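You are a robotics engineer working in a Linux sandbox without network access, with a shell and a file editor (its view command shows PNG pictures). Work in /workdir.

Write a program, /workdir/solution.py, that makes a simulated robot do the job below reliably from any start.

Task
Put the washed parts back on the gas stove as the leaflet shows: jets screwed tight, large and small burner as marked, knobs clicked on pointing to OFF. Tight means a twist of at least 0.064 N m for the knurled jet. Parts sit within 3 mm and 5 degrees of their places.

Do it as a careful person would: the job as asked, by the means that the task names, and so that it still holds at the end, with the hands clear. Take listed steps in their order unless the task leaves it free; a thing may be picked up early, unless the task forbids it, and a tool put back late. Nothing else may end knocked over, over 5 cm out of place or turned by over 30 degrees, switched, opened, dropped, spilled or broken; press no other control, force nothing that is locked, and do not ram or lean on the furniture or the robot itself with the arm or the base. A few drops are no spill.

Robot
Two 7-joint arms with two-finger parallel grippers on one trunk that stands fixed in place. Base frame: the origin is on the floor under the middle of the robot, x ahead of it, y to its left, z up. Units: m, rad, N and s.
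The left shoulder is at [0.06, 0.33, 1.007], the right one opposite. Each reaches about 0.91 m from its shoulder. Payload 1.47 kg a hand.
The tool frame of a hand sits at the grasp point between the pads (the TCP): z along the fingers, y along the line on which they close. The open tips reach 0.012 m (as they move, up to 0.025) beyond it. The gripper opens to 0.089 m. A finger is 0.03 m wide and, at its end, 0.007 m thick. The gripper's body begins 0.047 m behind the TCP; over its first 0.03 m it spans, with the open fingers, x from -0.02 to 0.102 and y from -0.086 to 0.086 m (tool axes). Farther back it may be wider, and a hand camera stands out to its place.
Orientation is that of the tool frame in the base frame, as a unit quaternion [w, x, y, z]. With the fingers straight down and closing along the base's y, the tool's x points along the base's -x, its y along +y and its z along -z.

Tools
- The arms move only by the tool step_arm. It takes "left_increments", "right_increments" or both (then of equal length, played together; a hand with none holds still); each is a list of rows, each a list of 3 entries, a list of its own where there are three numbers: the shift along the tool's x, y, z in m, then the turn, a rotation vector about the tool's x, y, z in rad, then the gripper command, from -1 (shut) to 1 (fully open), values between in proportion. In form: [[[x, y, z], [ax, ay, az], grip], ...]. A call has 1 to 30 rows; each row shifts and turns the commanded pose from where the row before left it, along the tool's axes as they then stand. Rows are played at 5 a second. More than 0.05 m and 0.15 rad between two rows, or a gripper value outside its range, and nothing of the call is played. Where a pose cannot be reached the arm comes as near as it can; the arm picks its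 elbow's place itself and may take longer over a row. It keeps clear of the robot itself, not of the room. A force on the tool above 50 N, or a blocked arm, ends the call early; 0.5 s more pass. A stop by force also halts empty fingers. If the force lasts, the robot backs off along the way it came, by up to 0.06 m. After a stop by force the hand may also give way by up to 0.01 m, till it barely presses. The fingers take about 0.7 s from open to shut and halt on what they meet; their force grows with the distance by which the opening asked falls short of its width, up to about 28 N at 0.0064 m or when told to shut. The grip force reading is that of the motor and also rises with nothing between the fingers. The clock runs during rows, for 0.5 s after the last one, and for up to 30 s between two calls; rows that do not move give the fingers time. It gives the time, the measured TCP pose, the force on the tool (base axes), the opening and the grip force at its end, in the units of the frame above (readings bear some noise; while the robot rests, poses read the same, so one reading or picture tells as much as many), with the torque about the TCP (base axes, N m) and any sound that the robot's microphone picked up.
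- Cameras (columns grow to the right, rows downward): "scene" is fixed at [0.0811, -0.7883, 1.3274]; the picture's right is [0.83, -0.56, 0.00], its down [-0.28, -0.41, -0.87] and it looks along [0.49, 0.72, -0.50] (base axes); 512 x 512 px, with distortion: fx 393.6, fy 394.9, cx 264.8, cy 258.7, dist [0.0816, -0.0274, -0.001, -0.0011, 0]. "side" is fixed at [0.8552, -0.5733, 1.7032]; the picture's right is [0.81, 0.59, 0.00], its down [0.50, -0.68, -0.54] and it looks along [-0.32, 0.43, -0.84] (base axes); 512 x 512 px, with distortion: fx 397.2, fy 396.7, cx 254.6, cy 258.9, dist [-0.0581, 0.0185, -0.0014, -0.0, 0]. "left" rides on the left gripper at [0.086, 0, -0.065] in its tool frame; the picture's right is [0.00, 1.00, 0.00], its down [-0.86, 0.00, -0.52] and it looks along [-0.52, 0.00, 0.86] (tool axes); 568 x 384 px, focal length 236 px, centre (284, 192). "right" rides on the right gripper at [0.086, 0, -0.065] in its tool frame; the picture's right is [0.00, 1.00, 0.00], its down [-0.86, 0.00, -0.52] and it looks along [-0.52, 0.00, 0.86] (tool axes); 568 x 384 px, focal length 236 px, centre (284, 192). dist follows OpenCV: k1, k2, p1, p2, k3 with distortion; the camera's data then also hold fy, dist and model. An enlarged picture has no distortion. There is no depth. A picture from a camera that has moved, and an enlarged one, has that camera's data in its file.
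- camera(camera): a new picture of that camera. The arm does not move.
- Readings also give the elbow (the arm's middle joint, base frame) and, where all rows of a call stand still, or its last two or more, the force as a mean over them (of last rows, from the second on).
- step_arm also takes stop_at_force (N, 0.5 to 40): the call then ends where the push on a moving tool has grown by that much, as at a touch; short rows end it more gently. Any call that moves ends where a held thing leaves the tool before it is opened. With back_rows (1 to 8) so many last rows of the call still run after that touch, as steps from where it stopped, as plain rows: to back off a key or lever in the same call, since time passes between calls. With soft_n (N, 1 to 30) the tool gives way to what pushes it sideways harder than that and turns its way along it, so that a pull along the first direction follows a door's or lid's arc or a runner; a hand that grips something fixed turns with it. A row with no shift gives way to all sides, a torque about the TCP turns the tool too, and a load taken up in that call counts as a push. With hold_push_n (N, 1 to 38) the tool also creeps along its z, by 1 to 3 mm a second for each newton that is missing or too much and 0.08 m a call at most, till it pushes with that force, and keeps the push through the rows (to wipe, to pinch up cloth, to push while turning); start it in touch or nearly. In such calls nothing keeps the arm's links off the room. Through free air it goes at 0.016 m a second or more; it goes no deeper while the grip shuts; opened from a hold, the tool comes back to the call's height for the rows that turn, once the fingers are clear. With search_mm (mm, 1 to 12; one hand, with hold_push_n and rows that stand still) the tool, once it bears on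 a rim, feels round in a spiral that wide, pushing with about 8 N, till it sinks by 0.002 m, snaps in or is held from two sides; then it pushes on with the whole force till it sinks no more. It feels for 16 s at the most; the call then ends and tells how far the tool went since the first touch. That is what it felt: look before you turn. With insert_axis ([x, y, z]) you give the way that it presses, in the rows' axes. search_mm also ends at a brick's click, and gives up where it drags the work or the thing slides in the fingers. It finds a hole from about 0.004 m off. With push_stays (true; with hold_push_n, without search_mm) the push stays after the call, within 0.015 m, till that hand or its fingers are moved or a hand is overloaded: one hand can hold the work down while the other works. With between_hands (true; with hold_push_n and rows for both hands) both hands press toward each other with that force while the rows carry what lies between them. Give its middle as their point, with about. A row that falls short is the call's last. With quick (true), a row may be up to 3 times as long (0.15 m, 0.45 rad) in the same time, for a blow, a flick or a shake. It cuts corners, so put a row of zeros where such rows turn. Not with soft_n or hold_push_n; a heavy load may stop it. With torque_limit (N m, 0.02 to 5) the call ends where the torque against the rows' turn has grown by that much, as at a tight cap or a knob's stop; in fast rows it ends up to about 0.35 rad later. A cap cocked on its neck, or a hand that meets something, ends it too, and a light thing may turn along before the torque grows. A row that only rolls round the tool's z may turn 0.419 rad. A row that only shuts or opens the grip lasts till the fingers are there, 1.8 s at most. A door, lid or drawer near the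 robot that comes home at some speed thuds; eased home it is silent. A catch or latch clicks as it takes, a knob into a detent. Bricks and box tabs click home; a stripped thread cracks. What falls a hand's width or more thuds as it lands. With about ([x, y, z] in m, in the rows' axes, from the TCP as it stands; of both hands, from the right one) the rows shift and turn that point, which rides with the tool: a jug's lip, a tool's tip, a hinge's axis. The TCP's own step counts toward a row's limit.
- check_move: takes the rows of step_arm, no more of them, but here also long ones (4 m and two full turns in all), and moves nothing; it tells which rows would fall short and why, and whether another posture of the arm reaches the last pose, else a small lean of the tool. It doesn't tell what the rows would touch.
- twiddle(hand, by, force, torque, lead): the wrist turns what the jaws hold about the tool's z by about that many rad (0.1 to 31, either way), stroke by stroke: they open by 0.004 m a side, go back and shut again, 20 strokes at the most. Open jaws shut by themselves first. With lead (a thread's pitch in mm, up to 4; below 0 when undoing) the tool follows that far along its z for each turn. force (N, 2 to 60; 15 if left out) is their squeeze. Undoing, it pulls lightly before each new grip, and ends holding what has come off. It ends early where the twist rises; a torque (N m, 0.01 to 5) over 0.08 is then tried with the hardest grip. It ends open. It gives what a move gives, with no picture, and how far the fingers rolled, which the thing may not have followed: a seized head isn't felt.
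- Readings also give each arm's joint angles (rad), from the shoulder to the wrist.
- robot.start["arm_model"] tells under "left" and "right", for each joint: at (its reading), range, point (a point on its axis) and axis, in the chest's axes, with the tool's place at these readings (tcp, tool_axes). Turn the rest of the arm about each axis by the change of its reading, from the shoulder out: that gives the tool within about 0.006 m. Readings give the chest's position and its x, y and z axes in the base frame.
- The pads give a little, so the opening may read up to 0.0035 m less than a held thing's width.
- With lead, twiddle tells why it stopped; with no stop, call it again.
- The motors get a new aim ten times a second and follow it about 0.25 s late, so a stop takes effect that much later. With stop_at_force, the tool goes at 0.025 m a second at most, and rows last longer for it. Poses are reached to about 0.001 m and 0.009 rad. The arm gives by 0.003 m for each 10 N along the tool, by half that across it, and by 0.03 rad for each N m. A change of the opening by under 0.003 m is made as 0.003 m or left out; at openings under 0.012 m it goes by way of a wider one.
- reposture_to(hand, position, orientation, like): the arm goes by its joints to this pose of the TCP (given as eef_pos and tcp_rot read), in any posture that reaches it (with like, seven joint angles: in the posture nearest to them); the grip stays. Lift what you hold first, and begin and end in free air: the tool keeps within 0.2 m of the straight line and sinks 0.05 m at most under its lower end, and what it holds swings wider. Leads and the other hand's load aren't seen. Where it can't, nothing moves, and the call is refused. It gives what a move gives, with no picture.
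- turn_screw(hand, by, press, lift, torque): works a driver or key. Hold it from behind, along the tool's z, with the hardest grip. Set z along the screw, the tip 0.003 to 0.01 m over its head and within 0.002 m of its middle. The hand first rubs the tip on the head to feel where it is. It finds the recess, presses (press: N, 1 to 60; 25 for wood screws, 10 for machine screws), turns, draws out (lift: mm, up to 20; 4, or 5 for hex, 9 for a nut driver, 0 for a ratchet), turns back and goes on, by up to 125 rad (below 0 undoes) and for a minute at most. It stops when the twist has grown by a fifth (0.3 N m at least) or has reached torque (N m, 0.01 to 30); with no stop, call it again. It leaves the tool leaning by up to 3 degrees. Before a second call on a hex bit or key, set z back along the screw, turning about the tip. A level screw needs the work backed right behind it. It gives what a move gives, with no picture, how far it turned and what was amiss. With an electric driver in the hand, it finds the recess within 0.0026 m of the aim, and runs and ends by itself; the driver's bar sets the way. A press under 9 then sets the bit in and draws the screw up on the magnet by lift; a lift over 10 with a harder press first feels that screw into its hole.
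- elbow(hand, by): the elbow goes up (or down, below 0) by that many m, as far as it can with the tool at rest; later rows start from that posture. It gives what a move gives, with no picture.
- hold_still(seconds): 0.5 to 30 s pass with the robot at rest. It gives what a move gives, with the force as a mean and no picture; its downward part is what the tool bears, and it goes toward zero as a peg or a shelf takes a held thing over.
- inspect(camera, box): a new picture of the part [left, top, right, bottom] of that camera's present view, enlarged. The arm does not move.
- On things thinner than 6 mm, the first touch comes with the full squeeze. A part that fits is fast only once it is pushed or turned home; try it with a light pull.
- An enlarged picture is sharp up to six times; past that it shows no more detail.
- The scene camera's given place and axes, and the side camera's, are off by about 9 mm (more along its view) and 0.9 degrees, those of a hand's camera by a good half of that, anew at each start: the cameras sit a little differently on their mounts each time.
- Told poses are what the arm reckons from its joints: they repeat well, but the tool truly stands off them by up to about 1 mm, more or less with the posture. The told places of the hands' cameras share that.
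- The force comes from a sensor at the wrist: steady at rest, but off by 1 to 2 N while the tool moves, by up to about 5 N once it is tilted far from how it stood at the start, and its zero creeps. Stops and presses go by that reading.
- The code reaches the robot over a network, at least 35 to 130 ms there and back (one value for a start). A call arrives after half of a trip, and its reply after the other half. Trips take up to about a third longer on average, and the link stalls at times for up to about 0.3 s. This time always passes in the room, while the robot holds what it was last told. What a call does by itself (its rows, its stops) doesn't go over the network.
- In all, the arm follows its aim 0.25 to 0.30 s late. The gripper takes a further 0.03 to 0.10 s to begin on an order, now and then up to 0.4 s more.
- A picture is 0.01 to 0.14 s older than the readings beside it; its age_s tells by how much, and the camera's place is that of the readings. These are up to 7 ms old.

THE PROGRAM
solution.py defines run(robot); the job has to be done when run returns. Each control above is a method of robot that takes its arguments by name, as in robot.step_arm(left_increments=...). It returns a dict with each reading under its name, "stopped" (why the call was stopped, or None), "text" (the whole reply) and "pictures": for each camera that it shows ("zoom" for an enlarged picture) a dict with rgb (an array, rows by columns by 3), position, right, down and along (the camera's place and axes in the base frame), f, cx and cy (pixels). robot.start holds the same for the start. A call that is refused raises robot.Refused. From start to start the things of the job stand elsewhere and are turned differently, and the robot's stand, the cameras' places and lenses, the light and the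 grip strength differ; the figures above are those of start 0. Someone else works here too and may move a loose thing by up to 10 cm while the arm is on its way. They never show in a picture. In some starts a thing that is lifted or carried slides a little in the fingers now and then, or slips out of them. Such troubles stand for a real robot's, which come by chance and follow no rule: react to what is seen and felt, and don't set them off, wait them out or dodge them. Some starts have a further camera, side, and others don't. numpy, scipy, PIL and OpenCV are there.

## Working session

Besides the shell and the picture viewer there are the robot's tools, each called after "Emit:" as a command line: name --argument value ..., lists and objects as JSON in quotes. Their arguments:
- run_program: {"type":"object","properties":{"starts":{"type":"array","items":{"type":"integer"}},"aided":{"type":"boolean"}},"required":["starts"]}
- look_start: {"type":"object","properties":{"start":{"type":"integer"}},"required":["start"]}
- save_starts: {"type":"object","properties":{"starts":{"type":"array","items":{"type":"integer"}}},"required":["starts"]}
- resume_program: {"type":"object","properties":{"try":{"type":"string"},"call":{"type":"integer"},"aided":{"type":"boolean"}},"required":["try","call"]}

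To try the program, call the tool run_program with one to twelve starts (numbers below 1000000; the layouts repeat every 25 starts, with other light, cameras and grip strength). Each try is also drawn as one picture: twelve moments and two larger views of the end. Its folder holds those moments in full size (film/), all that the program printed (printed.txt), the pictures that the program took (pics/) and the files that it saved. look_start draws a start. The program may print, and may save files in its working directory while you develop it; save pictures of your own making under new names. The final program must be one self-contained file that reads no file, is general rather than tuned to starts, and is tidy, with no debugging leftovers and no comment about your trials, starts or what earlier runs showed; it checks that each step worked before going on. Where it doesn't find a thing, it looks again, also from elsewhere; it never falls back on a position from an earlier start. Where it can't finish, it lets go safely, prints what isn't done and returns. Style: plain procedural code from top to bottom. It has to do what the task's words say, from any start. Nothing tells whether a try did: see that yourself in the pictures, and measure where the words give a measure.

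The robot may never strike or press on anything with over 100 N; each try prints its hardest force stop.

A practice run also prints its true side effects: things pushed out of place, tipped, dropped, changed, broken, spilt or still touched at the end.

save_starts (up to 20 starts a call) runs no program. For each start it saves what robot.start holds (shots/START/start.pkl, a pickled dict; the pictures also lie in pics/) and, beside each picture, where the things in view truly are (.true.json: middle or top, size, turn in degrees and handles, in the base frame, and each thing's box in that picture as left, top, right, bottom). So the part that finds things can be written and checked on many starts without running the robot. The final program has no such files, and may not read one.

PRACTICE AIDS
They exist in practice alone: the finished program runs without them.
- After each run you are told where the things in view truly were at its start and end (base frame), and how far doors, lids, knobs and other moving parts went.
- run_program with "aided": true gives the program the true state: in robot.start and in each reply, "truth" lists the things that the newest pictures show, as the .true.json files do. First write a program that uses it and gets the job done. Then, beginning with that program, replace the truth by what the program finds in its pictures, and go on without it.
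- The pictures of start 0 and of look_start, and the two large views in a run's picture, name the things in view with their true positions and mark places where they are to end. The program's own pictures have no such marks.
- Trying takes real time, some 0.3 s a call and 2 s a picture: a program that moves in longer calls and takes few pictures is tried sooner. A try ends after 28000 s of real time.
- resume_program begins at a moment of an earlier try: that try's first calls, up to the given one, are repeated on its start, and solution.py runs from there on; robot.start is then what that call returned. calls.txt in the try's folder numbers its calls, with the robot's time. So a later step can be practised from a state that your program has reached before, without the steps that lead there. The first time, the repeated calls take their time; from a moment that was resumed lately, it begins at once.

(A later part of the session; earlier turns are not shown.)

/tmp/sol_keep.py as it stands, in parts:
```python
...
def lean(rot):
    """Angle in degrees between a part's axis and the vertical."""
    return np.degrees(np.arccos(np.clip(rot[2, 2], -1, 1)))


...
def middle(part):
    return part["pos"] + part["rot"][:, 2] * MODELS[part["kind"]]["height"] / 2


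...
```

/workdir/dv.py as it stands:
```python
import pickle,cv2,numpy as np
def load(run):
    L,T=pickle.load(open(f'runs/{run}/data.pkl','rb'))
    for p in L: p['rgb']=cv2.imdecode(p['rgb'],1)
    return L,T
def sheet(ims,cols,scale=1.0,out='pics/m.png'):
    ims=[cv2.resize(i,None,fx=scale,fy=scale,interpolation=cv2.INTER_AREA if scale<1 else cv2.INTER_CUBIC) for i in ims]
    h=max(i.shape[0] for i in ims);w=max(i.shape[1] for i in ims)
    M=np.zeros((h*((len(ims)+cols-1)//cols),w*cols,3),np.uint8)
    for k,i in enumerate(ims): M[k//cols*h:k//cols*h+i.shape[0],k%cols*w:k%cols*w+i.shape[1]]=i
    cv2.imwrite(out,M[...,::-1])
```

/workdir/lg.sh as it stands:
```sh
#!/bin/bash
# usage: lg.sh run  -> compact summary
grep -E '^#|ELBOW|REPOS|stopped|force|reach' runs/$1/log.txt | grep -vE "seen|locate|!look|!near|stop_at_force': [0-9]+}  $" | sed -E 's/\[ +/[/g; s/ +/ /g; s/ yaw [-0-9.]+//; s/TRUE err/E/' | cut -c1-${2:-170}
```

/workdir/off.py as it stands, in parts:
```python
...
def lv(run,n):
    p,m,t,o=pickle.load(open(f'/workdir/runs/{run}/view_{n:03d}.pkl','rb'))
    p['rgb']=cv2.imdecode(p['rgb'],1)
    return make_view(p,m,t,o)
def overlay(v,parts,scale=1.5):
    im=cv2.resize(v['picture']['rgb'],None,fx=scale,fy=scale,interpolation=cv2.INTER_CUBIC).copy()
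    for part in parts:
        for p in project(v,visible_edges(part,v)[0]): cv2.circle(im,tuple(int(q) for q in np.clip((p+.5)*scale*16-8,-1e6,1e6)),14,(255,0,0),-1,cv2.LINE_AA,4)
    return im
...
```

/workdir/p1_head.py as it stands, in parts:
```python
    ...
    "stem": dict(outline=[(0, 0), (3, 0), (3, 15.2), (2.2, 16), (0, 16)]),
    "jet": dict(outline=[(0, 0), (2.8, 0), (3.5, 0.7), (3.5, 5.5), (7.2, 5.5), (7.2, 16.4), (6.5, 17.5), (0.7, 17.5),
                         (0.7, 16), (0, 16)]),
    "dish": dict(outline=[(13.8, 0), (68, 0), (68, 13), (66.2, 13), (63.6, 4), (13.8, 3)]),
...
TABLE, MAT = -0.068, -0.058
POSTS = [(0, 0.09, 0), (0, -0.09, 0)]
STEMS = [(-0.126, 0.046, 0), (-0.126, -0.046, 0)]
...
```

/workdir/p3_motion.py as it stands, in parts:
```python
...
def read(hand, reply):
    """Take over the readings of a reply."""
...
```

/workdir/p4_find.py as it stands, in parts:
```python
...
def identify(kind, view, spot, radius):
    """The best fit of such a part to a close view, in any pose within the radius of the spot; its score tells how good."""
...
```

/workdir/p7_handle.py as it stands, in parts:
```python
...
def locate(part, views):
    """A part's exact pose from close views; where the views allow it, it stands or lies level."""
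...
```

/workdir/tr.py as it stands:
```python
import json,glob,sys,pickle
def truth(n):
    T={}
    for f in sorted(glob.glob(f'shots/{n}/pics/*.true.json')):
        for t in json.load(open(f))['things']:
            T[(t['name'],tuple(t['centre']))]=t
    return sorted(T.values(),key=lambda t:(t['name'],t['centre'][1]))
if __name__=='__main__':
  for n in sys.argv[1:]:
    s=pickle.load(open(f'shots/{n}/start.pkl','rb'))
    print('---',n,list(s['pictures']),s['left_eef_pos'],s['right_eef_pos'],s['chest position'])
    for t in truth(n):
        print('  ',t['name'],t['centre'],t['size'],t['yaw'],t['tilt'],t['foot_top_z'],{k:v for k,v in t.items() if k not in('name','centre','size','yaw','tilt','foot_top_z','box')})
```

```bash
cd /workdir && cat dbg.py off.py; cat ptest.py
```

```text
np.set_printoptions(precision=4, suppress=True, linewidth=250)
_KIND={'knurled jet':'jet','drip dish':'dish','gas knob':'knob','pan support':'support'}
def _kind(n): return _KIND.get(n) or n.replace('burner ','').replace('flame ','')
def _truth(hand):
    rb=hand["robot"]
    if 'truth' not in rb.start: return []
    T=[]
    for cam in ('side' if 'side' in rb.start['pictures'] else 'scene',):
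        t=rb.camera(camera=cam).get('truth',[]);T+=t['things'] if isinstance(t,dict) else t
    return T
def _tilt(r): return np.degrees(np.arctan2(r[2,0],-r[2,2]))
def _fmt(hand,x):
    if isinstance(x,dict) and 'kind' in x:
        s='%s[%s l%.1f y%.0f s%.2f]'%(x['kind'],np.round(x['pos'],4),lean(x['rot']),np.degrees(np.arctan2(x['rot'][1,0],x['rot'][0,0])),x.get('score',-1))
        return s
    if isinstance(x,dict) and 'end_rot' in x:
        return 'cost %.1f gap %.0f pick h%.0f t%.0f end h%.0f t%.0f -> %s'%(x['cost'],x['gap']*1e3,heading_of(x['rot']),_tilt(x['rot']),heading_of(x['end_rot']),_tilt(x['end_rot']),_fmt(hand,x['target']))
    if isinstance(x,(np.ndarray,float,list)):
        try: return str(np.round(x,4))
        except Exception: pass
    return str(x)
_LOG=open('log.txt','w',buffering=1)
def trace(hand, tag, *a):
    if tag == "play":
        r = hand["reply"]
        extra = [l[:160] for l in r['text'].split('\n') if not l.startswith(('left_', 'right_', 'chest', 'time_s', 'stopped')) and 'joints allow' not in l and 'stops so far' not in l]
        p=posture(hand,hand['at'],hand['axes'])
        s="  %6.1f %s n%d at %s h%.0f t%.0f err %s F %s T %s w %.1f q %s e%.2f est %.3f %s %s %s %s" % (r["time_s"], hand["name"][0], a[0], hand["at"],heading_of(hand['axes']),_tilt(hand['axes']), np.round((hand["at"] - hand["pos"]) * 1e3, 1), hand["force"], hand["torque"], hand["opening"] * 1e3,np.degrees(hand['joints']).round().astype(int),elbow_out(hand),p[0],np.round(p[1:]).astype(int), a[1] or "", (r["stopped"] or "")[:90], " | ".join(extra))
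    else:
        s="# %s %s "%(hand['name'][0],tag)+' '.join(_fmt(hand,x) for x in a)
        if tag.startswith('!'):
            if _VIEWS and tag!='!down':
                v=_VIEWS[-1];im=cv2.resize(v['picture']['rgb'],None,fx=1.5,fy=1.5,interpolation=cv2.INTER_CUBIC)[...,::-1].copy()
                for p in project(v,visible_edges(a[0],v)[0]): cv2.circle(im,tuple(int(q) for q in np.clip((p+.5)*1.5*16-8,-1e6,1e6)),14,(0,0,255),-1,cv2.LINE_AA,4)
                cv2.imwrite('ov_%03d.jpg'%len(_VIEWS),im);s+=' ov%d'%len(_VIEWS)
            T=[t for t in _truth(hand) if _kind(t['name'])==a[0]['kind']]
            if T:
                t=min(T,key=lambda t:np.linalg.norm(np.array(t['centre'])-middle(a[0])))
                s+='  TRUE err %s tilt %s yaw %s'%(np.round((middle(a[0])-t['centre'])*1e3,1),t['tilt'],t['yaw'])
    _LOG.write(s+'\n')
_VIEWS=[]
_photograph=photograph
def photograph(*a):
    v=_photograph(*a)
    if len(_VIEWS)>3: _VIEWS[-4]=None
    _VIEWS.append(v)
    import pickle
    pickle.dump((dict(v['picture'],rgb=cv2.imencode('.png',v['picture']['rgb'])[1]),a[0]['mount'],v['tool'],v['opening']),open('view_%03d.pkl'%len(_VIEWS),'wb'))
    return v
import pickle,glob,sys,os
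for f in 'p1_head p2_vision p3_motion p4_find p5_scene p6_plan p7_handle'.split(): exec(open('/workdir/'+f+'.py').read())
np.set_printoptions(precision=4,suppress=True,linewidth=200)
def trace(*a): pass
def lv(run,n):
    p,m,t,o=pickle.load(open(f'/workdir/runs/{run}/view_{n:03d}.pkl','rb'))
    p['rgb']=cv2.imdecode(p['rgb'],1)
    return make_view(p,m,t,o)
def overlay(v,parts,scale=1.5):
    im=cv2.resize(v['picture']['rgb'],None,fx=scale,fy=scale,interpolation=cv2.INTER_CUBIC).copy()
    for part in parts:
        for p in project(v,visible_edges(part,v)[0]): cv2.circle(im,tuple(int(q) for q in np.clip((p+.5)*scale*16-8,-1e6,1e6)),14,(255,0,0),-1,cv2.LINE_AA,4)
    return im
sys.path.insert(0,"/workdir")
from dv import sheet
import sys,time,pickle,tr
for f in 'p1_head p2_vision p3_motion p4_find p5_scene p6_plan'.split(): exec(open(f+'.py').read())
np.set_printoptions(precision=3,suppress=True,linewidth=200)
def trace(*a):
    global LAST;LAST=a
KIND={'knurled jet':'jet','drip dish':'dish','gas knob':'knob','pan support':'support'}
def kind(n): return KIND.get(n) or n.replace('burner ','').replace('flame ','')
def tilt_of(r): return np.degrees(np.arctan2(r[2,0],-r[2,2]))
def make_scene(n):
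    s=pickle.load(open(f'shots/{n}/start.pkl','rb'))
    class R: start=s
    T=tr.truth(n);c=[t for t in T if 'stove' in t['name']][0]['centre']
    scene=dict(hands=[make_hand(R,'left'),make_hand(R,'right')],stove=dict(pos=np.array([c[0]+0.03,c[1],0.808]),rot=np.eye(3)),parts=[],busy=None)
    for t in T:
        k=kind(t['name'])
        if k not in STOCK: continue
        rot=turn(UP*np.radians(t['yaw']+(45 if k=='support' else 90 if k=='knob' else 0)))
        z=t['foot_top_z'][0]
        if t['tilt']==90: rot=turn(UP*np.radians(LY))@turn([0,np.pi/2,0]);z=0.74
        elif t['tilt']>2: rot=turn([0,np.radians(t['tilt'])*(-1 if t['centre'][0]<c[0] else 1),0])@rot;z=0.74
        scene['parts'].append(dict(resting(k,np.r_[t['centre'][:2],z],rot),seated=False))
    return scene
import os
LY=float(os.environ.get('LY',0));ONLY=os.environ.get('ONLY')
if __name__=='__main__':
  for n in map(int,sys.argv[1:]):
    scene=make_scene(n);print('---',n,scene['stove']['pos'])
    for name in('jet','dish','base','ring','cap','support','knob'):
        for size,post,stem in zip(('large','small'),POSTS,STEMS):
            k=name if name in STOCK else size+' '+name
            fixed=fixture(scene,*(('stem',stem) if name=='knob' else ('post',post)))
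            seat=seat_for(scene,k,fixed)
            part=min((p for p in scene['parts'] if p['kind']==k and not p['seated']),key=lambda p:-np.sign(post[1])*p['pos'][1])
            while 1:
                t0=time.time()
                try: p=plan_for(scene,part,seat)
                except Trouble as e: print('!!!!',e);part.update(pos=seat['pos'],rot=seat['rot'],seated=True);break
                if ONLY and name!=ONLY and p['target'] is seat: part.update(pos=seat['pos'],rot=seat['rot'],seated=True);break
                h=p['hand'];g=part['rot'].T@p['rot']
                print('%-10s %s cost %.1f gap %.0f t%4.0f | pick h%4.0f t%3.0f %s | place h%4.0f t%3.0f %s %.1fs'%(k,h['name'][0],LAST[3],p['gap']*1e3,np.degrees(np.arctan2(g[2,0],-g[2,2])),heading_of(p['rot']),tilt_of(p['rot']),np.round(posture(h,p['pos'],p['rot']),2),heading_of(p['end_rot']),tilt_of(p['end_rot']),'' if p['target'] is seat else 'STOP %s l%.0f'%(in_stove_frame(scene,p['target']['pos']),lean(p['target']['rot'])),time.time()-t0))
                part.update(pos=p['target']['pos'],rot=p['target']['rot'])
                if p['target'] is seat: part['seated']=True;break
```

```bash
cd /workdir; ./lg.sh 019_start11 200 | head -120
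```

```text
# r stove 0 [0.6462 -0.0519 0.808 ] 0.525 0.5265 [0.7018 0.7572]
# r mount [-3.6903 0.3632 -4.9574] [0.0733 0.0667 -0.0861] [0.52 -0.0017 0.8159 0.5197 -0.0936 0.8159] [0.06 0.09 0.4 0.34 0.2 0.21 0.16 0.13 0.25 0.24 0.18 0.22 0.23 0.11]
 46.2 r n0 at [0.4201 -0.4501 1.06 ] h0 t0 err [0. 0. 0.] F [-0.3 0.1 0.1] T [0.01 -0.05 0.01] w 88.8 q [21 -23 -32 121 -12 80 -7] e-0.07 est 0.427 [0 78 19] REPOSTURE 
# l mount [-2.1097 -1.6675 3.118 ] [-0.1979 0.0296 0.024 ] [0.5194 -0.0021 0.8167 0.5192 -0.0941 0.8168] [0.03 0.08 0.11 0.12 0.11 0.18 0.22 0.21 0.05 0.11 0.02 0.04 0.06 0.1 ]
# l labels 0.055137504 -0.13801794
 100.1 l n0 at [0.4203 0.4504 1.0602] h0 t0 err [0.3 0.4 0.2] F [0.1 -0.3 0. ] T [0.04 0.03 0. ] w 88.8 q [20 -23 -32 121 -12 80 -7] e0.07 est 0.427 [0 78 -18] ELBOW left hand out of reach, approached
# r plan cost 0.0 gap 8 pick h60 t-0 end h30 t0 -> jet[[0.6459 0.0417 0.8196] l0.0 y-0 s-1.00] 1.9988 2
 115.5 r n0 at [0.3534 -0.4073 1.018 ] h-0 t31 err [-1.1 0.2 -0.2] F [-0.2 0.4 -0.1] T [-0.04 -0.03 -0.01] w 88.8 q [-15 -63 -5 165 6 48 -21] e-0.05 est 0.218 [17 50 20] ELBOW right hand out of reach,
# r plan cost 0.0 gap 8 pick h45 t0 end h30 t0 -> jet[[0.6459 0.0417 0.8196] l0.0 y-0 s-1.00] 1.996 2
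# r !hover jet[[0.4084 0.1057 0.7501] l0.0 y0 s0.49] ov66 E [0.4 -0.3 -0.1] tilt 0
# r !hold jet[[0.4092 0.1065 0.7725] l0.2 y45 s0.56] moved [0.4683 0.4713 -0.6121] [0.0627 -0.0282 -0. ] ov67 E [0.1 0.5 0.3] tilt 0
# r !mate post[[0.6463 0.0442 0.8083] l0.0 y-0 s0.74] [0.4235 2.5465 -0. ] ov68
# r !hold jet[[0.6465 0.0434 0.834 ] l0.2 y30 s0.54] moved [0.0257 0.2067 0.3676] [0.0347 -0.0657 -0.0001] ov69 E [0.5 -0.7 0.7] tilt 0
 157.3 r n7 at [0.6446 0.0443 0.8522] h30 t-0 err [0.7 -0.5 3.6] F [-0.2 0. 0. ] T [0.03 -0.06 0.01] w 14.8 q [23 56 19 53 -17 73 10] e-0.03 est 0.625 [0 72 -3] {'stop_at_force': 5} stopped in row 5 (
# r !down jet[[0.646 0.0444 0.8203] l0.2 y30 s-1.00] [-0.3085 0.1078 0.6388] True E [0. -0.7 1. ] tilt 0
# r !placed jet[[0.645 0.0438 0.8187] l0.0 y-1 s0.38] [-0.8656 2.0748 -0.905 ] 0.3793 True ov71 E [-1. -1.2 -0.5] tilt 0
# r strokes 60 0.7717 [0. 0. 0.0317] 0.0 0.3378 0.0007
# r twist 0.0108 [-1.4 2.6 0.3]
# r twist 0.0115 [0.2 3.2 0.2]
# r twist 0.0296 [1.1 3.2 0. ]
# r twist -0.0087 [-0.5 1.8 -0.1]
# r twist -0.0111 [0.7 0.6 -0.2]
# r twist -0.0005 [0.3 0.3 0. ]
# r twist -0.0109 [0.5 0.3 0. ]
# r twist 0.0063 [2.7 -0.8 -0.2]
# r twist 0.0222 [-1.2 0.5 -0.1]
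# r twist -0.0 [-0.1 0.6 0.2]
# r twist 0.0394 [0.3 0. 0. ]
# r twist 0.0305 [-0.3 0.2 0.2]
# r twist 0.0006 [-0.1 -0.4 -0.1]
# r twist 0.0202 [0.2 -0.7 0. ]
# r twist -0.0002 [0.5 -0.8 0.2]
# r twist 0.0006 [0.5 -1.3 -0.2]
# r twist 0.0455 [-0.8 -2.9 0.1]
# r tight False [0.01 0.01 0.03 -0.01 -0.01 -0. -0.01 0.01 0.02 -0. 0.04 0.03 0. 0.02 -0. 0. 0.05]
# r TROUBLE the jet does not get tight
 408.0 r n0 at [0.4204 -0.4498 1.0595] h0 t0 err [0. 0. 0.] F [-0.3 -0.1 0. ] T [0.02 -0.04 0.01] w 88.8 q [20 -23 -32 121 -12 80 -7] e-0.07 est 0.426 [0 78 18] REPOSTURE 
# l TROUBLE no way was found to take hold of the jet
# l !placed jet[[0.6448 0.0437 0.8169] l0.0 y-0 s0.49] [-1.0646 2.0244 -2.7127] 0.4933 True ov135 E [-0.2 -1.3 0.7] tilt 0
# l strokes 60 0.7717 [0. 0. 0.0317] 0.0 0.16 0.0
# l twist 0.0902 [-0.4 -0.5 -0.1]
# l twist 0.0803 [-0.5 -0.2 0. ]
# l twist 0.1002 [-0.1 -0.5 0.1]
# l twist 0.0605 [-1. 0. 0.1]
# l twist 0.0503 [-0.8 -0.2 0. ]
# l twist 0.0801 [-0.5 0.4 0. ]
# l twist 0.0802 [-0.2 -0.7 0.1]
# l twist 0.0503 [-0.9 0. 0. ]
# l twist 0.0817 [-2.4 -0.8 0.2]
# l twist 0.0803 [-0.8 0.1 0. ]
# l twist 0.0801 [-0.3 0.4 0. ]
# l twist 0.1112 [-2.1 -1.4 0.1]
# l tight True [0.09 0.08 0.1 0.06 0.05 0.08 0.08 0.05 0.08 0.08 0.08 0.11]
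# l plan cost 0.0 gap 8 pick h-90 t1 end h-90 t90 -> jet[[0.5212 0.1259 0.8155] l90.0 y-90 s-1.00] 7.7797 4
# l TROUBLE no way was found to take hold of the jet
# r plan cost 0.4 gap 8 pick h91 t-1 end h90 t90 -> jet[[0.52 -0.2216 0.8155] l90.0 y90 s-1.00] 7.8667 4
# r TROUBLE no way was found to take hold of the jet
# l TROUBLE no way was found to take hold of the jet
# r plan cost 0.4 gap 8 pick h90 t-1 end h90 t90 -> jet[[0.52 -0.2216 0.8155] l90.0 y90 s-1.00] 7.8493 4
 786.3 r n0 at [0.3551 -0.4082 1.0181] h0 t31 err [0.6 -0.7 -0.1] F [0.1 0.1 -0.3] T [0.01 -0.01 0. ] w 88.8 q [-10 -63 -10 164 0 48 -17] e-0.07 est 0.220 [17 50 21] ELBOW right hand out of reach, app
# r TROUBLE no way was found to take hold of the jet
# l TROUBLE no way was found to take hold of the jet
# r plan cost 0.5 gap 8 pick h91 t-1 end h90 t90 -> jet[[0.52 -0.2216 0.8155] l90.0 y90 s-1.00] 7.8881 4
# r TROUBLE no way was found to take hold of the jet
# l TROUBLE no way was found to take hold of the jet
# r plan cost 0.4 gap 8 pick h90 t-1 end h90 t90 -> jet[[0.52 -0.2216 0.8155] l90.0 y90 s-1.00] 7.8619 4
# r TROUBLE no way was found to take hold of the jet
# r STOPPED the jet could not be put in its place
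```

```bash
cd /workdir && ls runs/019_start11 | grep -v -E 'view_|ov_' ; grep -n -B2 -A40 'strokes' runs/019_start8/log.txt | cut -c1-230 | head -90
```

```text
calls.txt
film
film.png
log.txt
pics
printed.txt
solution.py
94-#   locate jet[[0.7489 0.0326 0.819 ] l2.7 y-0 s0.41] jet[[0.7489 0.0334 0.8189] l0.0 y0 s0.39]
95-# l !placed jet[[0.7489 0.0334 0.8189] l0.0 y0 s0.39] [-0.4296  2.45   -0.2903] 0.3921 True ov69  TRUE err [-0.1  1.4 -0.3] tilt 0 yaw -87.0
96:# l strokes 60 1.277 [-0.0025  0.      0.0334] 30.0 0.5012 0.0
97-   170.2 l n16 at [0.7473 0.0313 0.8777] h36 t30 err [ 0.5 -0.6  0.3] F [-0.2  0.1  0. ] T [-0.02 -0.04 -0.01] w 27.1 q [ 45  59 -30  54  -2  58  69] e-0.04 est 0.625 [31 62 80]   
98-   171.6 l n4 at [0.747  0.0331 0.8777] h36 t30 err [0.7 0.5 0.3] F [-0.4  0.3  0.3] T [-0.06 -0.03 -0.03] w 27.1 q [ 45  59 -30  55  -2  58  69] e-0.04 est 0.624 [31 62 80]   
99-   173.6 l n7 at [0.7469 0.0312 0.8579] h36 t30 err [ 0.7 -0.2 -0.1] F [0.  0.2 0.1] T [-0.04  0.01 -0.01] w 27.1 q [ 45  60 -30  56  -2  56  70] e-0.04 est 0.623 [32 60 81] {'stop_at_force': 4}  
100-   175.6 l n7 at [0.7468 0.0311 0.8522] h36 t30 err [ 0.6 -0.3  0.2] F [-0.1  0.   0.3] T [-0.03  0.01  0.  ] w 27.1 q [ 45  61 -30  56  -2  55  70] e-0.04 est 0.622 [32 59 81] {'stop_at_force': 4}  
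101-   176.8 l n2 at [0.7465 0.0309 0.8521] h37 t30 err [ 0.3 -0.5  0.1] F [-1.2 -0.2  0.3] T [-0.05 -0.01 -0.03] w 14.9 q [ 45  61 -30  55  -2  56  70] e-0.04 est 0.623 [32 60 82]   
102-   181.0 l n18 at [0.7484 0.0359 0.8517] h-83 t30 err [ 0.4 -0.3 -0.1] F [ 2.4 -2.7 -0.2] T [-0.1  -0.08  0.07] w 14.9 q [ -1  63  35  55  -3  56 -68] e0.04 est 0.623 [-32  60 -82]   
103-   182.7 l n2 at [0.7484 0.0359 0.8517] h-84 t30 err [ 0.4 -0.3 -0.1] F [-0.4  0.1 -0.2] T [-0.02 -0.08  0.04] w 26.9 q [ -1  63  35  55  -3  56 -68] e0.04 est 0.623 [-33  60 -82]   
104-# l twist 0.0244 [ 2.8 -2.8  0. ]
105-   186.9 l n18 at [0.7458 0.0323 0.8526] h37 t30 err [-0.4  0.1  0.4] F [-0.3  0.1  0.1] T [-0.03 -0.04 -0.02] w 26.9 q [ 46  60 -30  57  -3  55  71] e-0.04 est 0.621 [33 59 82]   
106-   188.1 l n2 at [0.7464 0.0311 0.8528] h36 t30 err [ 0.2 -1.1  0.6] F [ 2.1 -1.6  0.1] T [-0.1  -0.08 -0.03] w 14.9 q [ 46  60 -30  57  -3  55  71] e-0.04 est 0.621 [33 59 82]   
107-   192.3 l n18 at [0.7484 0.0359 0.8523] h-83 t30 err [ 0.4 -0.3  0.5] F [ 3.2 -2.4 -0.3] T [-0.14 -0.05  0.03] w 14.9 q [ -2  62  36  56  -4  55 -68] e0.05 est 0.622 [-33  59 -82]   
108-   193.9 l n2 at [0.7484 0.0359 0.8523] h-83 t30 err [ 0.4 -0.3  0.5] F [-0.3  0.4 -0.5] T [-0.08 -0.07  0.04] w 26.9 q [ -2  62  36  56  -3  55 -68] e0.05 est 0.622 [-33  59 -82]   
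109-# l twist -0.0174 [ 3.5 -2.8  0.2]
110-   198.1 l n18 at [0.7452 0.033  0.8523] h37 t30 err [-1.   0.8  0.1] F [-0.3  0.5  0.2] T [-0.08 -0.02 -0.03] w 26.9 q [ 45  60 -30  57  -3  55  70] e-0.04 est 0.620 [33 59 82]   
111-   199.3 l n2 at [0.7459 0.0308 0.8527] h36 t30 err [-0.3 -1.4  0.5] F [ 3.1 -2.2  0.2] T [-0.15 -0.05 -0.06] w 14.9 q [ 45  60 -29  57  -3  54  71] e-0.04 est 0.620 [32 58 82]   
112-   203.6 l n18 at [0.7483 0.0364 0.8523] h-83 t30 err [0.3 0.2 0.5] F [ 5.  -3.  -0.3] T [-0.13 -0.16  0.09] w 14.9 q [ -2  62  36  57  -4  55 -68] e0.05 est 0.621 [-33  59 -82]   
113-   205.2 l n2 at [0.7483 0.0364 0.8523] h-83 t30 err [0.3 0.2 0.5] F [-0.6  0.4 -0.5] T [-0.07 -0.1   0.05] w 26.4 q [ -2  62  36  56  -4  55 -68] e0.05 est 0.622 [-33  59 -82]   
114-# l twist 0.0253 [ 5.6 -3.4  0.2]
115-   209.4 l n18 at [0.7447 0.0325 0.8522] h37 t30 err [-1.5  0.3  0. ] F [-0.1  0.4  0.3] T [-0.08  0.01 -0.03] w 26.4 q [ 45  60 -29  57  -3  55  71] e-0.04 est 0.620 [33 59 82]   
116-   210.8 l n2 at [0.7453 0.0307 0.8526] h37 t30 err [-0.9 -1.5  0.4] F [ 3.  -2.2  0. ] T [-0.15 -0.1  -0.04] w 14.9 q [ 45  60 -29  57  -3  54  71] e-0.04 est 0.620 [33 59 82]   
117-   215.0 l n18 at [0.7478 0.0372 0.852 ] h-83 t30 err [-0.2  1.   0.2] F [ 4.9 -3.  -0.3] T [-0.12 -0.07  0.05] w 14.9 q [ -2  62  36  57  -4  55 -68] e0.05 est 0.621 [-33  59 -82]   
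118-   216.6 l n2 at [0.7478 0.0371 0.8519] h-83 t30 err [-0.2  0.9  0.1] F [-0.4  0.4 -0.4] T [-0.06 -0.07  0.04] w 26.9 q [ -2  62  36  57  -4  55 -68] e0.05 est 0.621 [-33  59 -82]   
119-# l twist -0.0059 [ 5.3 -3.4  0.1]
120-   220.8 l n18 at [0.7443 0.0328 0.8527] h37 t30 err [-1.9  0.6  0.5] F [-0.4  0.1  0.5] T [-0.05 -0.02 -0.01] w 26.9 q [ 45  60 -29  57  -4  55  71] e-0.04 est 0.620 [32 59 82]   
121-   222.1 l n2 at [0.7451 0.0308 0.8534] h37 t30 err [-1.1 -1.4  1.2] F [ 3.4 -2.6  0.3] T [-0.14 -0.06 -0.05] w 14.9 q [ 45  60 -29  57  -4  55  71] e-0.04 est 0.621 [32 59 82]   
122-   226.3 l n18 at [0.7475 0.0374 0.8527] h-83 t30 err [-0.5  1.2  0.9] F [ 5.3 -3.3 -0.3] T [-0.1  -0.09  0.08] w 14.9 q [ -2  62  37  57  -4  55 -68] e0.05 est 0.621 [-33  59 -82]   
123-   227.9 l n2 at [0.7476 0.0374 0.8527] h-83 t30 err [-0.4  1.2  0.9] F [-0.5  0.4 -0.3] T [-0.07 -0.1   0.06] w 26.4 q [ -2  62  37  57  -4  55 -68] e0.05 est 0.621 [-33  59 -82]   
124-# l twist 0.0016 [ 5.8 -3.7  0. ]
125-   232.1 l n18 at [0.7435 0.0331 0.8525] h37 t30 err [-2.7  0.9  0.3] F [0.  0.5 0.3] T [-0.09  0.01 -0.02] w 26.4 q [ 45  60 -29  58  -4  55  71] e-0.04 est 0.620 [33 59 82]   
126-   233.3 l n2 at [0.744  0.0306 0.853 ] h36 t30 err [-2.2 -1.6  0.8] F [ 3.5 -3.2  0.4] T [-0.18 -0.08 -0.05] w 14.9 q [ 45  60 -29  58  -4  54  71] e-0.04 est 0.620 [32 59 82]   
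127-   237.5 l n18 at [0.7473 0.0379 0.8524] h-83 t30 err [-0.7  1.7  0.6] F [ 5.6 -2.2 -0.3] T [-0.12 -0.12  0.08] w 14.9 q [ -3  62  37  58  -5  54 -68] e0.05 est 0.620 [-33  59 -82]   
128-   239.2 l n2 at [0.7474 0.0379 0.8524] h-83 t30 err [-0.6  1.7  0.6] F [-0.5  0.3 -0.3] T [-0.05 -0.08  0.05] w 26.9 q [ -3  62  37  57  -5  55 -67] e0.05 est 0.620 [-33  59 -82]   
129-# l twist 0.0063 [ 6.1 -2.5  0. ]
130-   243.4 l n18 at [0.7431 0.0339 0.8524] h37 t30 err [-3.1  1.7  0.2] F [-0.2  0.3  0.1] T [-0.05 -0.04 -0.02] w 26.9 q [ 45  59 -29  58  -4  54  71] e-0.04 est 0.619 [32 59 82]   
131-   244.8 l n2 at [0.744  0.0308 0.8532] h36 t30 err [-2.2 -1.4  1. ] F [ 4.4 -3.5  0.2] T [-0.14 -0.07 -0.04] w 14.9 q [ 45  59 -29  58  -4  54  71] e-0.04 est 0.619 [32 58 82]   
132-   249.0 l n18 at [0.747  0.0384 0.8526] h-83 t30 err [-1.   2.2  0.8] F [ 5.  -2.2 -0.2] T [-0.1  -0.12  0.08] w 14.9 q [ -3  61  37  58  -5  54 -67] e0.05 est 0.619 [-33  58 -82]   
133-   250.6 l n2 at [0.747  0.0384 0.8526] h-83 t30 err [-1.   2.2  0.8] F [-0.5  0.  -0.2] T [-0.02 -0.08  0.05] w 26.9 q [ -3  62  37  58  -5  54 -67] e0.05 est 0.619 [-33  58 -82]   
134-# l twist 0.0067 [ 5.5 -2.2  0. ]
135-   254.8 l n18 at [0.7418 0.0339 0.8521] h37 t30 err [-4.4  1.7 -0.1] F [-0.2  0.2  0. ] T [-0.03 -0.02 -0.02] w 26.9 q [ 46  59 -29  59  -4  54  71] e-0.04 est 0.617 [33 58 83]   
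136-   256.1 l n2 at [0.7428 0.0299 0.8526] h36 t30 err [-3.4 -2.3  0.4] F [ 5.4 -4.9  0.3] T [-0.16 -0.09 -0.07] w 14.9 q [ 46  59 -29  59  -4  53  71] e-0.04 est 0.618 [33 58 83]   
--
188-   339.5 r n8 at [ 0.4586 -0.4185  1.0167] h-0 t31 err [-0.2  0.2 -1.1] F [0.7 0.5 1.3] T [-0.06  0.19 -0.04] w 88.8 q [-13 -34  -2 151  12  33 -23] e-0.01 est 0.285 [15 34 22]   
189-# r seen large cap[[ 0.5632 -0.4983  0.7496] l0.6 y-0 s0.65]
190:# r strokes 45 1.277 [-0.0025  0.      0.0334] 30.0 0.4081 0.0
191-   346.0 r n25 at [0.7484 0.0307 0.8784] h72 t30 err [ 0.3 -0.3  1. ] F [0.4 0.2 0. ] T [-0.02  0.05  0.03] w 26.9 q [ 18  58   8  53  20  52 -61] e-0.00 est 0.626 [29 53 64]   
192-   347.4 r n4 at [0.7485 0.0307 0.8786] h72 t30 err [ 0.6 -0.6  1.2] F [0.3 0.1 0.1] T [-0.02  0.04  0.02] w 26.9 q [ 18  58   8  53  20  52 -61] e-0.00 est 0.626 [29 53 64]   
193-   349.4 r n7 at [0.7486 0.0321 0.8583] h72 t30 err [1.1 0.6 1.2] F [0.3 0.4 0.2] T [-0.08  0.04  0.01] w 26.9 q [ 18  59   9  54  21  50 -62] e-0.00 est 0.625 [30 51 65] {'stop_at_force': 4}  
194-   351.4 r n7 at [0.7485 0.0321 0.8528] h72 t30 err [1.  0.6 1.7] F [0.1 0.3 0.3] T [-0.07  0.03  0.  ] w 26.9 q [ 18  59   9  54  21  49 -62] e-0.00 est 0.625 [30 51 65] {'stop_at_force': 4}  
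195-   352.8 r n2 at [0.7471 0.0328 0.8526] h73 t30 err [-0.4  1.3  1.5] F [-2.5 -0.1  0.8] T [-0.03  0.13  0.05] w 14.9 q [ 18  59   9  54  21  49 -62] e-0.00 est 0.625 [30 51 65]   
196-   356.2 r n14 at [0.746  0.0339 0.8528] h-17 t30 err [0.5 0.3 2.4] F [1.5 2.4 3.4] T [-0.02  0.16  0.01] w 14.9 q [ 52  65 -40  55  15  48  47] e0.05 est 0.623 [-29  50 -65]   
197-   357.4 r n2 at [0.746  0.0339 0.8516] h-17 t30 err [0.5 0.3 1.2] F [0.5 0.7 1.6] T [-0.06  0.18 -0.07] w 26.9 q [ 52  65 -40  55  15  48  48] e0.05 est 0.623 [-30  50 -66]   
198-# r twist 0.0746 [1.  1.7 1.8]
199-   360.8 r n14 at [0.7474 0.0298 0.8525] h73 t30 err [ 0.3 -0.6  1.8] F [0.4 0.3 0.1] T [-0.05  0.05  0.02] w 26.9 q [ 17  59  10  55  20  49 -63] e-0.01 est 0.623 [30 50 66]   
200-   362.0 r n2 at [0.7465 0.03   0.8522] h73 t30 err [-0.6 -0.4  1.5] F [-2.2  0.4  0.4] T [-0.06  0.12  0.04] w 14.9 q [ 17  59  10  55  20  49 -63] e-0.01 est 0.622 [30 50 66]   
201-   365.4 r n14 at [0.7453 0.0343 0.8527] h-17 t30 err [-0.2  0.7  2.3] F [1.6 3.5 1.7] T [-0.01  0.19  0.07] w 14.9 q [ 53  65 -40  55  15  48  48] e0.05 est 0.623 [-30  51 -66]   
202-   366.6 r n2 at [0.7453 0.0343 0.8528] h-17 t30 err [-0.2  0.7  2.4] F [0.7 0.7 1.5] T [-0.07  0.2  -0.07] w 26.9 q [ 52  65 -40  55  15  48  48] e0.05 est 0.623 [-30  51 -66]   
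203-# r twist 0.1292 [0.9 2.8 0.2]
204-   370.1 r n14 at [0.7472 0.0299 0.8522] h73 t30 err [ 0.1 -0.5  1.5] F [0.1 0.2 0.2] T [-0.04  0.02  0.  ] w 26.9 q [ 17  59  11  55  19  49 -63] e-0.01 est 0.623 [30 51 66]   
205-   371.5 r n2 at [0.7466 0.0302 0.8521] h73 t30 err [-0.5 -0.2  1.4] F [-1.6  0.7  0.2] T [-0.04  0.09  0.04] w 14.9 q [ 17  59  11  55  19  49 -63] e-0.01 est 0.623 [31 51 66]   
206-   374.9 r n14 at [0.7448 0.0344 0.8526] h-17 t30 err [-0.7  0.8  2.2] F [1.8 4.4 1.4] T [-0.01  0.2   0.07] w 14.9 q [ 53  65 -41  55  16  48  48] e0.05 est 0.623 [-30  51 -66]   
207-   376.1 r n2 at [0.7443 0.0335 0.8524] h-17 t30 err [-1.2 -0.1  2. ] F [0.4 0.3 1.3] T [ 0.    0.15 -0.04] w 26.9 q [ 53  65 -41  56  16  48  48] e0.05 est 0.622 [-30  50 -66]   
208-# r twist 0.0911 [1.4 4.1 0.1]
209-   379.5 r n14 at [0.7466 0.03   0.8521] h72 t30 err [-0.5 -0.4  1.4] F [ 0.1  0.2 -0.1] T [-0.03  0.02  0.  ] w 26.9 q [ 17  58  10  56  20  48 -63] e-0.00 est 0.622 [30 50 66]   
210-   380.7 r n2 at [0.7462 0.0301 0.8521] h72 t30 err [-0.9 -0.3  1.4] F [-1.2  0.2  0.2] T [-0.04  0.07  0.04] w 14.9 q [ 17  58  10  56  20  48 -63] e-0.00 est 0.621 [30 50 66]   
211-   384.1 r n14 at [0.7443 0.0342 0.8525] h-17 t30 err [-1.2  0.6  2.1] F [-0.7  3.6  1.4] T [0.05 0.21 0.05] w 14.9 q [ 53  65 -40  56  15  48  48] e0.05 est 0.622 [-30  50 -66]   
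212-   385.3 r n2 at [0.7443 0.033  0.8524] h-17 t30 err [-1.2 -0.6  2. ] F [0.5 0.6 1.3] T [-0.06  0.15 -0.06] w 26.4 q [ 53  65 -40  56  15  48  48] e0.05 est 0.621 [-30  50 -66]   
213-# r twist 0.0958 [-1.2  3.   0.1]
214-   388.8 r n14 at [0.7461 0.0293 0.8521] h73 t30 err [-1.  -1.1  1.4] F [-0.1  0.4  0.1] T [-0.05  0.   -0.02] w 26.4 q [ 17  59  11  55  19  49 -62] e-0.01 est 0.622 [30 51 66]   
215-   390.0 r n2 at [0.7462 0.0293 0.8523] h73 t30 err [-0.9 -1.1  1.6] F [0.5 0.2 0.1] T [-0.03  0.01 -0.01] w 14.9 q [ 17  59  11  55  19  49 -62] e-0.01 est 0.622 [30 51 66]   
216-   393.4 r n14 at [0.7427 0.0348 0.8527] h-17 t30 err [-2.8  1.2  2.3] F [-0.6  5.3  1.4] T [0.08 0.23 0.1 ] w 14.9 q [ 54  65 -41  57  16  47  47] e0.05 est 0.620 [-30  50 -66]   
217-   395.4 r n2 at [0.7428 0.0347 0.8527] h-17 t30 err [-2.7  1.1  2.3] F [0.6 0.6 1.2] T [-0.05  0.17 -0.05] w 26.4 q [ 54  65 -41  56  16  48  48] e0.05 est 0.621 [-30  50 -66]   
218-# r twist 0.1229 [-1.2  4.7  0.2]
219-   398.8 r n14 at [0.7458 0.0289 0.8523] h73 t30 err [-1.3 -1.5  1.6] F [ 0.   0.4 -0.2] T [-0.04  0.   -0.01] w 26.4 q [ 16  59  12  56  18  48 -62] e-0.01 est 0.622 [30 51 66]   
220-   400.1 r n2 at [0.7461 0.0288 0.8522] h73 t30 err [-1.  -1.6  1.5] F [ 1.3  0.5 -0.1] T [-0.06  0.02  0.  ] w 14.9 q [ 16  59  12  56  18  48 -62] e-0.01 est 0.622 [30 51 66]   
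221-   403.5 r n14 at [0.7426 0.0346 0.8519] h-17 t30 err [-2.9  1.   1.5] F [-0.3  5.   1.4] T [0.08 0.22 0.1 ] w 14.9 q [ 53  64 -40  57  15  47  48] e0.05 est 0.619 [-30  49 -67]   
222-   405.5 r n2 at [0.7427 0.0346 0.852 ] h-17 t30 err [-2.8  1.   1.6] F [0.6 0.5 1.3] T [-0.05  0.16 -0.06] w 26.4 q [ 53  64 -40  57  15  47  48] e0.05 est 0.620 [-30  50 -67]   
223-# r twist 0.1332 [-0.9  4.5  0.1]
224-   408.9 r n14 at [0.7451 0.0286 0.8522] h73 t30 err [-2.  -1.8  1.5] F [0.2 0.1 0.1] T [-0.03  0.03  0.  ] w 26.4 q [ 16  58  13  57  17  48 -61] e-0.01 est 0.621 [31 50 66]   
225-   410.1 r n2 at [0.7456 0.0283 0.8521] h73 t30 err [-1.5 -2.1  1.4] F [ 2.7 -0.3  0.4] T [-0.05 -0.02 -0.01] w 14.9 q [ 16  58  13  57  17  48 -61] e-0.01 est 0.621 [30 50 66]   
226-   413.5 r n14 at [0.742  0.0351 0.8522] h-17 t30 err [-3.5  1.5  1.8] F [0.2 4.3 1.6] T [0.13 0.18 0.1 ] w 14.9 q [ 53  64 -39  56  14  48  48] e0.05 est 0.621 [-29  50 -66]   
227-   414.8 r n2 at [0.7431 0.0323 0.8523] h-17 t30 err [-2.4 -1.3  1.9] F [0.4 0.5 1.6] T [-0.04  0.17 -0.05] w 26.4 q [ 53  64 -39  58  14  47  48] e0.05 est 0.620 [-30  50 -66]   
228-# r twist 0.1278 [-0.2  3.8  0. ]
229-   418.2 r n14 at [0.7446 0.0282 0.8522] h73 t30 err [-2.5 -2.2  1.5] F [0.2 0.1 0.2] T [-0.04  0.04  0.01] w 26.4 q [ 16  58  12  57  18  47 -62] e-0.01 est 0.620 [30 50 66]   
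230-   419.6 r n2 at [0.7452 0.0278 0.8523] h72 t30 err [-1.9 -2.6  1.6] F [ 2.8 -0.3  0.3] T [-0.05 -0.04 -0.01] w 14.9 q [ 16  58  12  57  18  47 -62] e-0.01 est 0.619 [30 49 66]   
--
352-#   locate jet[[ 0.7486 -0.1495  0.8189] l2.3 y0 s0.42] jet[[ 0.7489 -0.15    0.819 ] l0.0 y0 s0.42]
353-# r !placed jet[[ 0.7489 -0.15    0.819 ] l0.0 y0 s0.42] [-0.1841 -0.9361 -0.2219] 0.4222 True ov110  TRUE err [ 0.9  1.  -0.3] tilt 0 yaw 72.0
```

```bash
cd /workdir && grep -h mount runs/01[5-9]*/log.txt | cut -c1-150 | sed -E 's/ +/ /g'; grep -E "seen jet|!look jet|locate jet" runs/019_start11/log.txt | cut -c1-170 | head -24; ls runs/019_start11/pics | head -3
```

```text
# r mount [ 0.4448 -2.0249 1.2951] [-0.2556 -0.3512 0.056 ] [ 0.5233 0.0348 0.8148 0.523 -0.057 0.8151] [0.04 0.02 0.1 0.04 0.04 0.09 0.09 0.
# l mount [-1.6171 6.4172 -8.7731] [-0.2853 0.181 0.0069] [ 0.5232 0.0357 0.8165 0.5224 -0.0561 0.8165] [0.08 0.03 0.02 0.04 0.06 0.02 0.2 0.
# r mount [ 0.3937 -2.0439 1.3961] [-0.2546 -0.3625 0.1202] [ 0.5233 0.0348 0.8149 0.5231 -0.057 0.8151] [0.06 0.04 0.16 0.09 0.03 0.17 0.11 0.
# l mount [-1.5767 6.6229 -8.2314] [-0.3435 0.1813 0.1048] [ 0.523 0.0354 0.8164 0.5224 -0.0561 0.8164] [0.13 0.04 0.24 0.21 0.19 0.06 0.22 0.
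# r mount [-1.6158 -0.8663 -6.6209] [ 0.3991 -0.1531 0.1379] [ 0.5727 0.0372 0.816 0.5731 -0.0546 0.8158] [0.09 0.11 0.13 0.2 0.06 0.12 0.13 0.
# l mount [-2.0294 -2.7267 -2.7795] [ 0.5148 -0.4873 0.0638] [ 0.5732 0.0358 0.8164 0.5731 -0.056 0.8164] [0.01 0.07 0.06 0.14 0.09 0.11 0.32 0.
# r mount [-3.9876 -2.5463 -1.9905] [ 0.0958 -0.2391 0.23 ] [ 0.6225 -0.0205 0.8145 0.6232 -0.1124 0.8142] [0.09 0.03 0.03 0.09 0.08 0.14 0.06 0.
# l mount [0.3992 1.6229 2.6464] [-0.273 -0.0522 0.0987] [ 0.6211 -0.0219 0.8166 0.6213 -0.1138 0.8163] [0.03 0.03 0.16 0.21 0.12 0.26 0.08 0.17 
# r mount [-3.6903 0.3632 -4.9574] [ 0.0733 0.0667 -0.0861] [ 0.52 -0.0017 0.8159 0.5197 -0.0936 0.8159] [0.06 0.09 0.4 0.34 0.2 0.21 0.16 0.
# l mount [-2.1097 -1.6675 3.118 ] [-0.1979 0.0296 0.024 ] [ 0.5194 -0.0021 0.8167 0.5192 -0.0941 0.8168] [0.03 0.08 0.11 0.12 0.11 0.18 0.22 0.
# r mount [ 1.6121 -1.3471 -6.4342] [-0.0827 0.114 -0.0599] [ 0.6239 -0.0126 0.8159 0.6233 -0.1045 0.8158] [0.04 0.1 0.28 0.23 0.36 0.24 0.16 0.
# l mount [ 2.699 -2.9858 8.3126] [-0.3181 -0.0534 0.0605] [ 0.6226 -0.0133 0.8161 0.623 -0.1051 0.8159] [0.08 0.13 0.19 0.13 0.16 0.16 0.23 0.
# l seen jet[[0.4091 0.1047 0.7494] l1.4 y-0 s0.55]
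# r seen jet[[ 0.3703 -0.2192  0.7656] l178.6 y0 s0.52]
# r !look jet[[0.4084 0.106  0.7508] l0.7 y0 s0.52] ov65  TRUE err [ 0.5 -0.1  0.5] tilt 0 yaw 109.0
#   locate jet[[0.4086 0.1064 0.7512] l1.6 y0 s0.52] jet[[0.4085 0.1058 0.7508] l0.0 y0 s0.51]
#   locate jet[[0.4084 0.1059 0.7502] l0.6 y0 s0.50] jet[[0.4084 0.1057 0.7501] l0.0 y0 s0.49]
# r locate jet[[0.4091 0.1065 0.7725] l0.2 y45 s0.56] jet[[0.4092 0.1065 0.7725] l0.2 y45 s0.56]
# r locate jet[[0.6465 0.0434 0.834 ] l0.3 y30 s0.54] jet[[0.6465 0.0434 0.834 ] l0.2 y30 s0.54]
#   locate jet[[0.6452 0.0449 0.8197] l4.8 y-0 s0.40] jet[[0.645  0.0438 0.8187] l0.0 y-1 s0.38]
# r seen jet[[ 0.3694 -0.2084  0.7344] l172.4 y-0 s0.45]
# r seen jet[[ 0.3702 -0.2188  0.7656] l178.9 y0 s0.53]
# r seen jet[[ 0.3701 -0.219   0.7665] l178.5 y0 s0.51]
#   locate jet[[0.6445 0.0445 0.817 ] l2.6 y-0 s0.51] jet[[0.6448 0.0437 0.8169] l0.0 y-0 s0.49]
# l !look jet[[ 0.3685 -0.2171  0.7466] l172.8 y-0 s0.53] ov136  TRUE err [ -1.4   1.8 -11.1] tilt 180 yaw -101.0
#   locate jet[[ 0.3685 -0.2171  0.7466] l172.8 y-0 s0.53] jet[[ 0.3685 -0.2172  0.7437] l180.0 y-0 s0.47]
# r seen jet[[ 0.3703 -0.2189  0.7658] l179.0 y1 s0.51]
# r !look jet[[ 0.3703 -0.2246  0.7459] l172.9 y-0 s0.52] ov166  TRUE err [  0.5  -3.6 -11.7] tilt 180 yaw -101.0
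#   locate jet[[ 0.3704 -0.2245  0.7464] l173.0 y0 s0.52] jet[[ 0.3705 -0.225   0.742 ] l180.0 y0 s0.46]
# r seen jet[[ 0.369  -0.2089  0.735 ] l171.7 y-1 s0.43]
# r seen jet[[ 0.3701 -0.2188  0.7662] l178.8 y0 s0.53]
# r !look jet[[ 0.3705 -0.2238  0.7473] l173.1 y0 s0.53] ov228  TRUE err [  0.5  -2.7 -10.4] tilt 180 yaw -101.0
#   locate jet[[ 0.3705 -0.2238  0.7472] l173.1 y0 s0.53] jet[[ 0.3704 -0.2246  0.7421] l180.0 y0 s0.45]
# r seen jet[[ 0.3691 -0.2079  0.7333] l172.3 y-0 s0.47]
# r seen jet[[ 0.3702 -0.2192  0.7642] l179.0 y1 s0.52]
# r !look jet[[ 0.3704 -0.2243  0.7465] l173.1 y0 s0.52] ov292  TRUE err [  0.5  -3.3 -11.2] tilt 180 yaw -101.0
000_left.json
000_left.png
000_right.json
```

```bash
cd /workdir && python - <<'E'
import re
s=open('p1_head.py').read()
s=s.replace('''    "jet": dict(outline=[(0, 0), (2.8, 0), (3.5, 0.7), (3.5, 5.5), (7.2, 5.5), (7.2, 16.4), (6.5, 17.5), (0.7, 17.5),
                         (0.7, 16), (0, 16)]),''','''    "jet": dict(outline=[(0, 0), (2.8, 0), (3.5, 0.7), (3.5, 5.5), (6.5, 5.5), (7.2, 6.6), (7.2, 16.4), (6.5, 17.5),
                         (0.7, 17.5), (0.7, 16), (0, 16)]),''')
s=s.replace("POSTS = [(0, 0.09, 0), (0, -0.09, 0)]","POSTS = [(0, 0.0917, 0), (0, -0.0917, 0)]")
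open('p1_head.py','w').write(s)
E
cat > /tmp/a.py <<'E'
exec(open('/workdir/off.py').read())
ims=[]
for n in (136,166,228,292):
    v=lv('019_start11',n)
    p=identify('jet',v,np.array([0.370,-0.219,0.748]),0.015)
    q=locate(p,[v])
    print(n,(middle(p)-[0.37,-0.2195,0.7588])*1e3,lean(p['rot']),p['score'],(middle(q)-[0.37,-0.2195,0.7588])*1e3,lean(q['rot']),q['score'])
    ims.append(overlay(v,[q])[100:480,220:640])
sheet(ims,4,1,'/tmp/a.png')
E
python /tmp/a.py
```

```text
136 [-0.8863 -1.3901 -8.0325] 179.0402414847768 0.6015815270862918 [-0.9167 -1.2341 -8.263 ] 180.0 0.5921050300846591
166 [ 0.1925 -0.7313 -8.9324] 179.37522088427323 0.6101379783148634 [ 0.1873 -0.8006 -8.9381] 179.9999965849054 0.6061734917088615
228 [ 0.0966 -0.3187 -8.878 ] 179.35708512088974 0.606967545404385 [ 0.0982 -0.4117 -8.9483] 179.99999599544665 0.6021715038715817
292 [ 0.0838 -0.6286 -9.0342] 179.4872945147458 0.6130090714295257 [ 0.0824 -0.6852 -9.035 ] 179.99999914622634 0.6107434888438591
```

View /tmp/a.png

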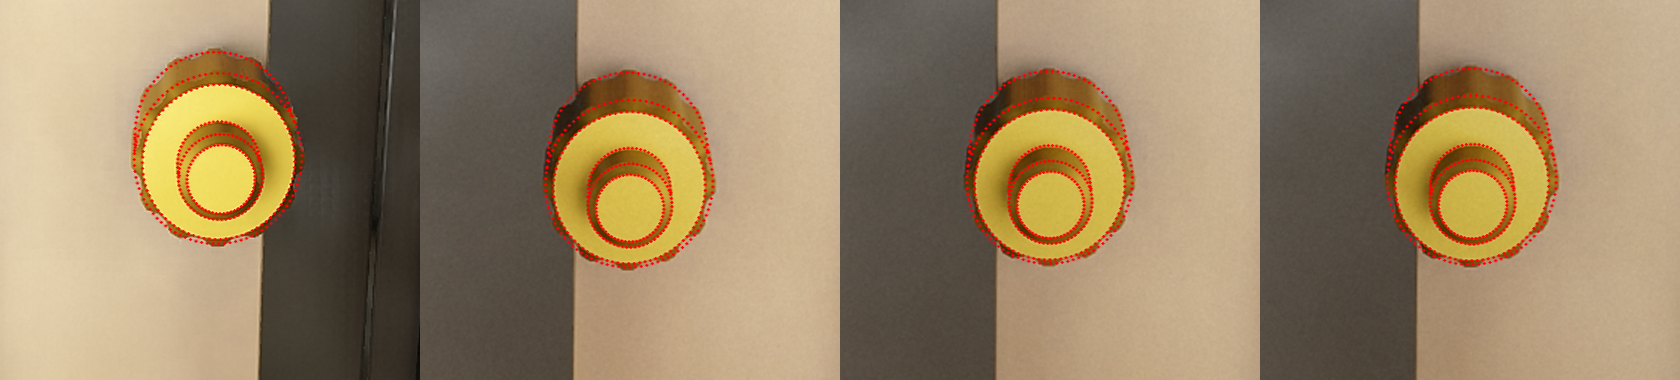

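```bash
cd /workdir && python - <<'E'
import tr
for t in tr.truth(11):
    if 'jet' in t['name']: print(t)
E
```

```text
{'name': 'knurled jet', 'centre': [0.37, -0.22, 0.749], 'size': [0.015, 0.015, 0.018], 'yaw': -101.0, 'tilt': 180, 'foot_top_z': [0.74, 0.757], 'box': [347, 216, 354, 225]}
{'name': 'knurled jet', 'centre': [0.408, 0.106, 0.759], 'size': [0.015, 0.015, 0.018], 'yaw': 109.0, 'tilt': 0, 'foot_top_z': [0.75, 0.767], 'box': [314, 319, 321, 328]}
```

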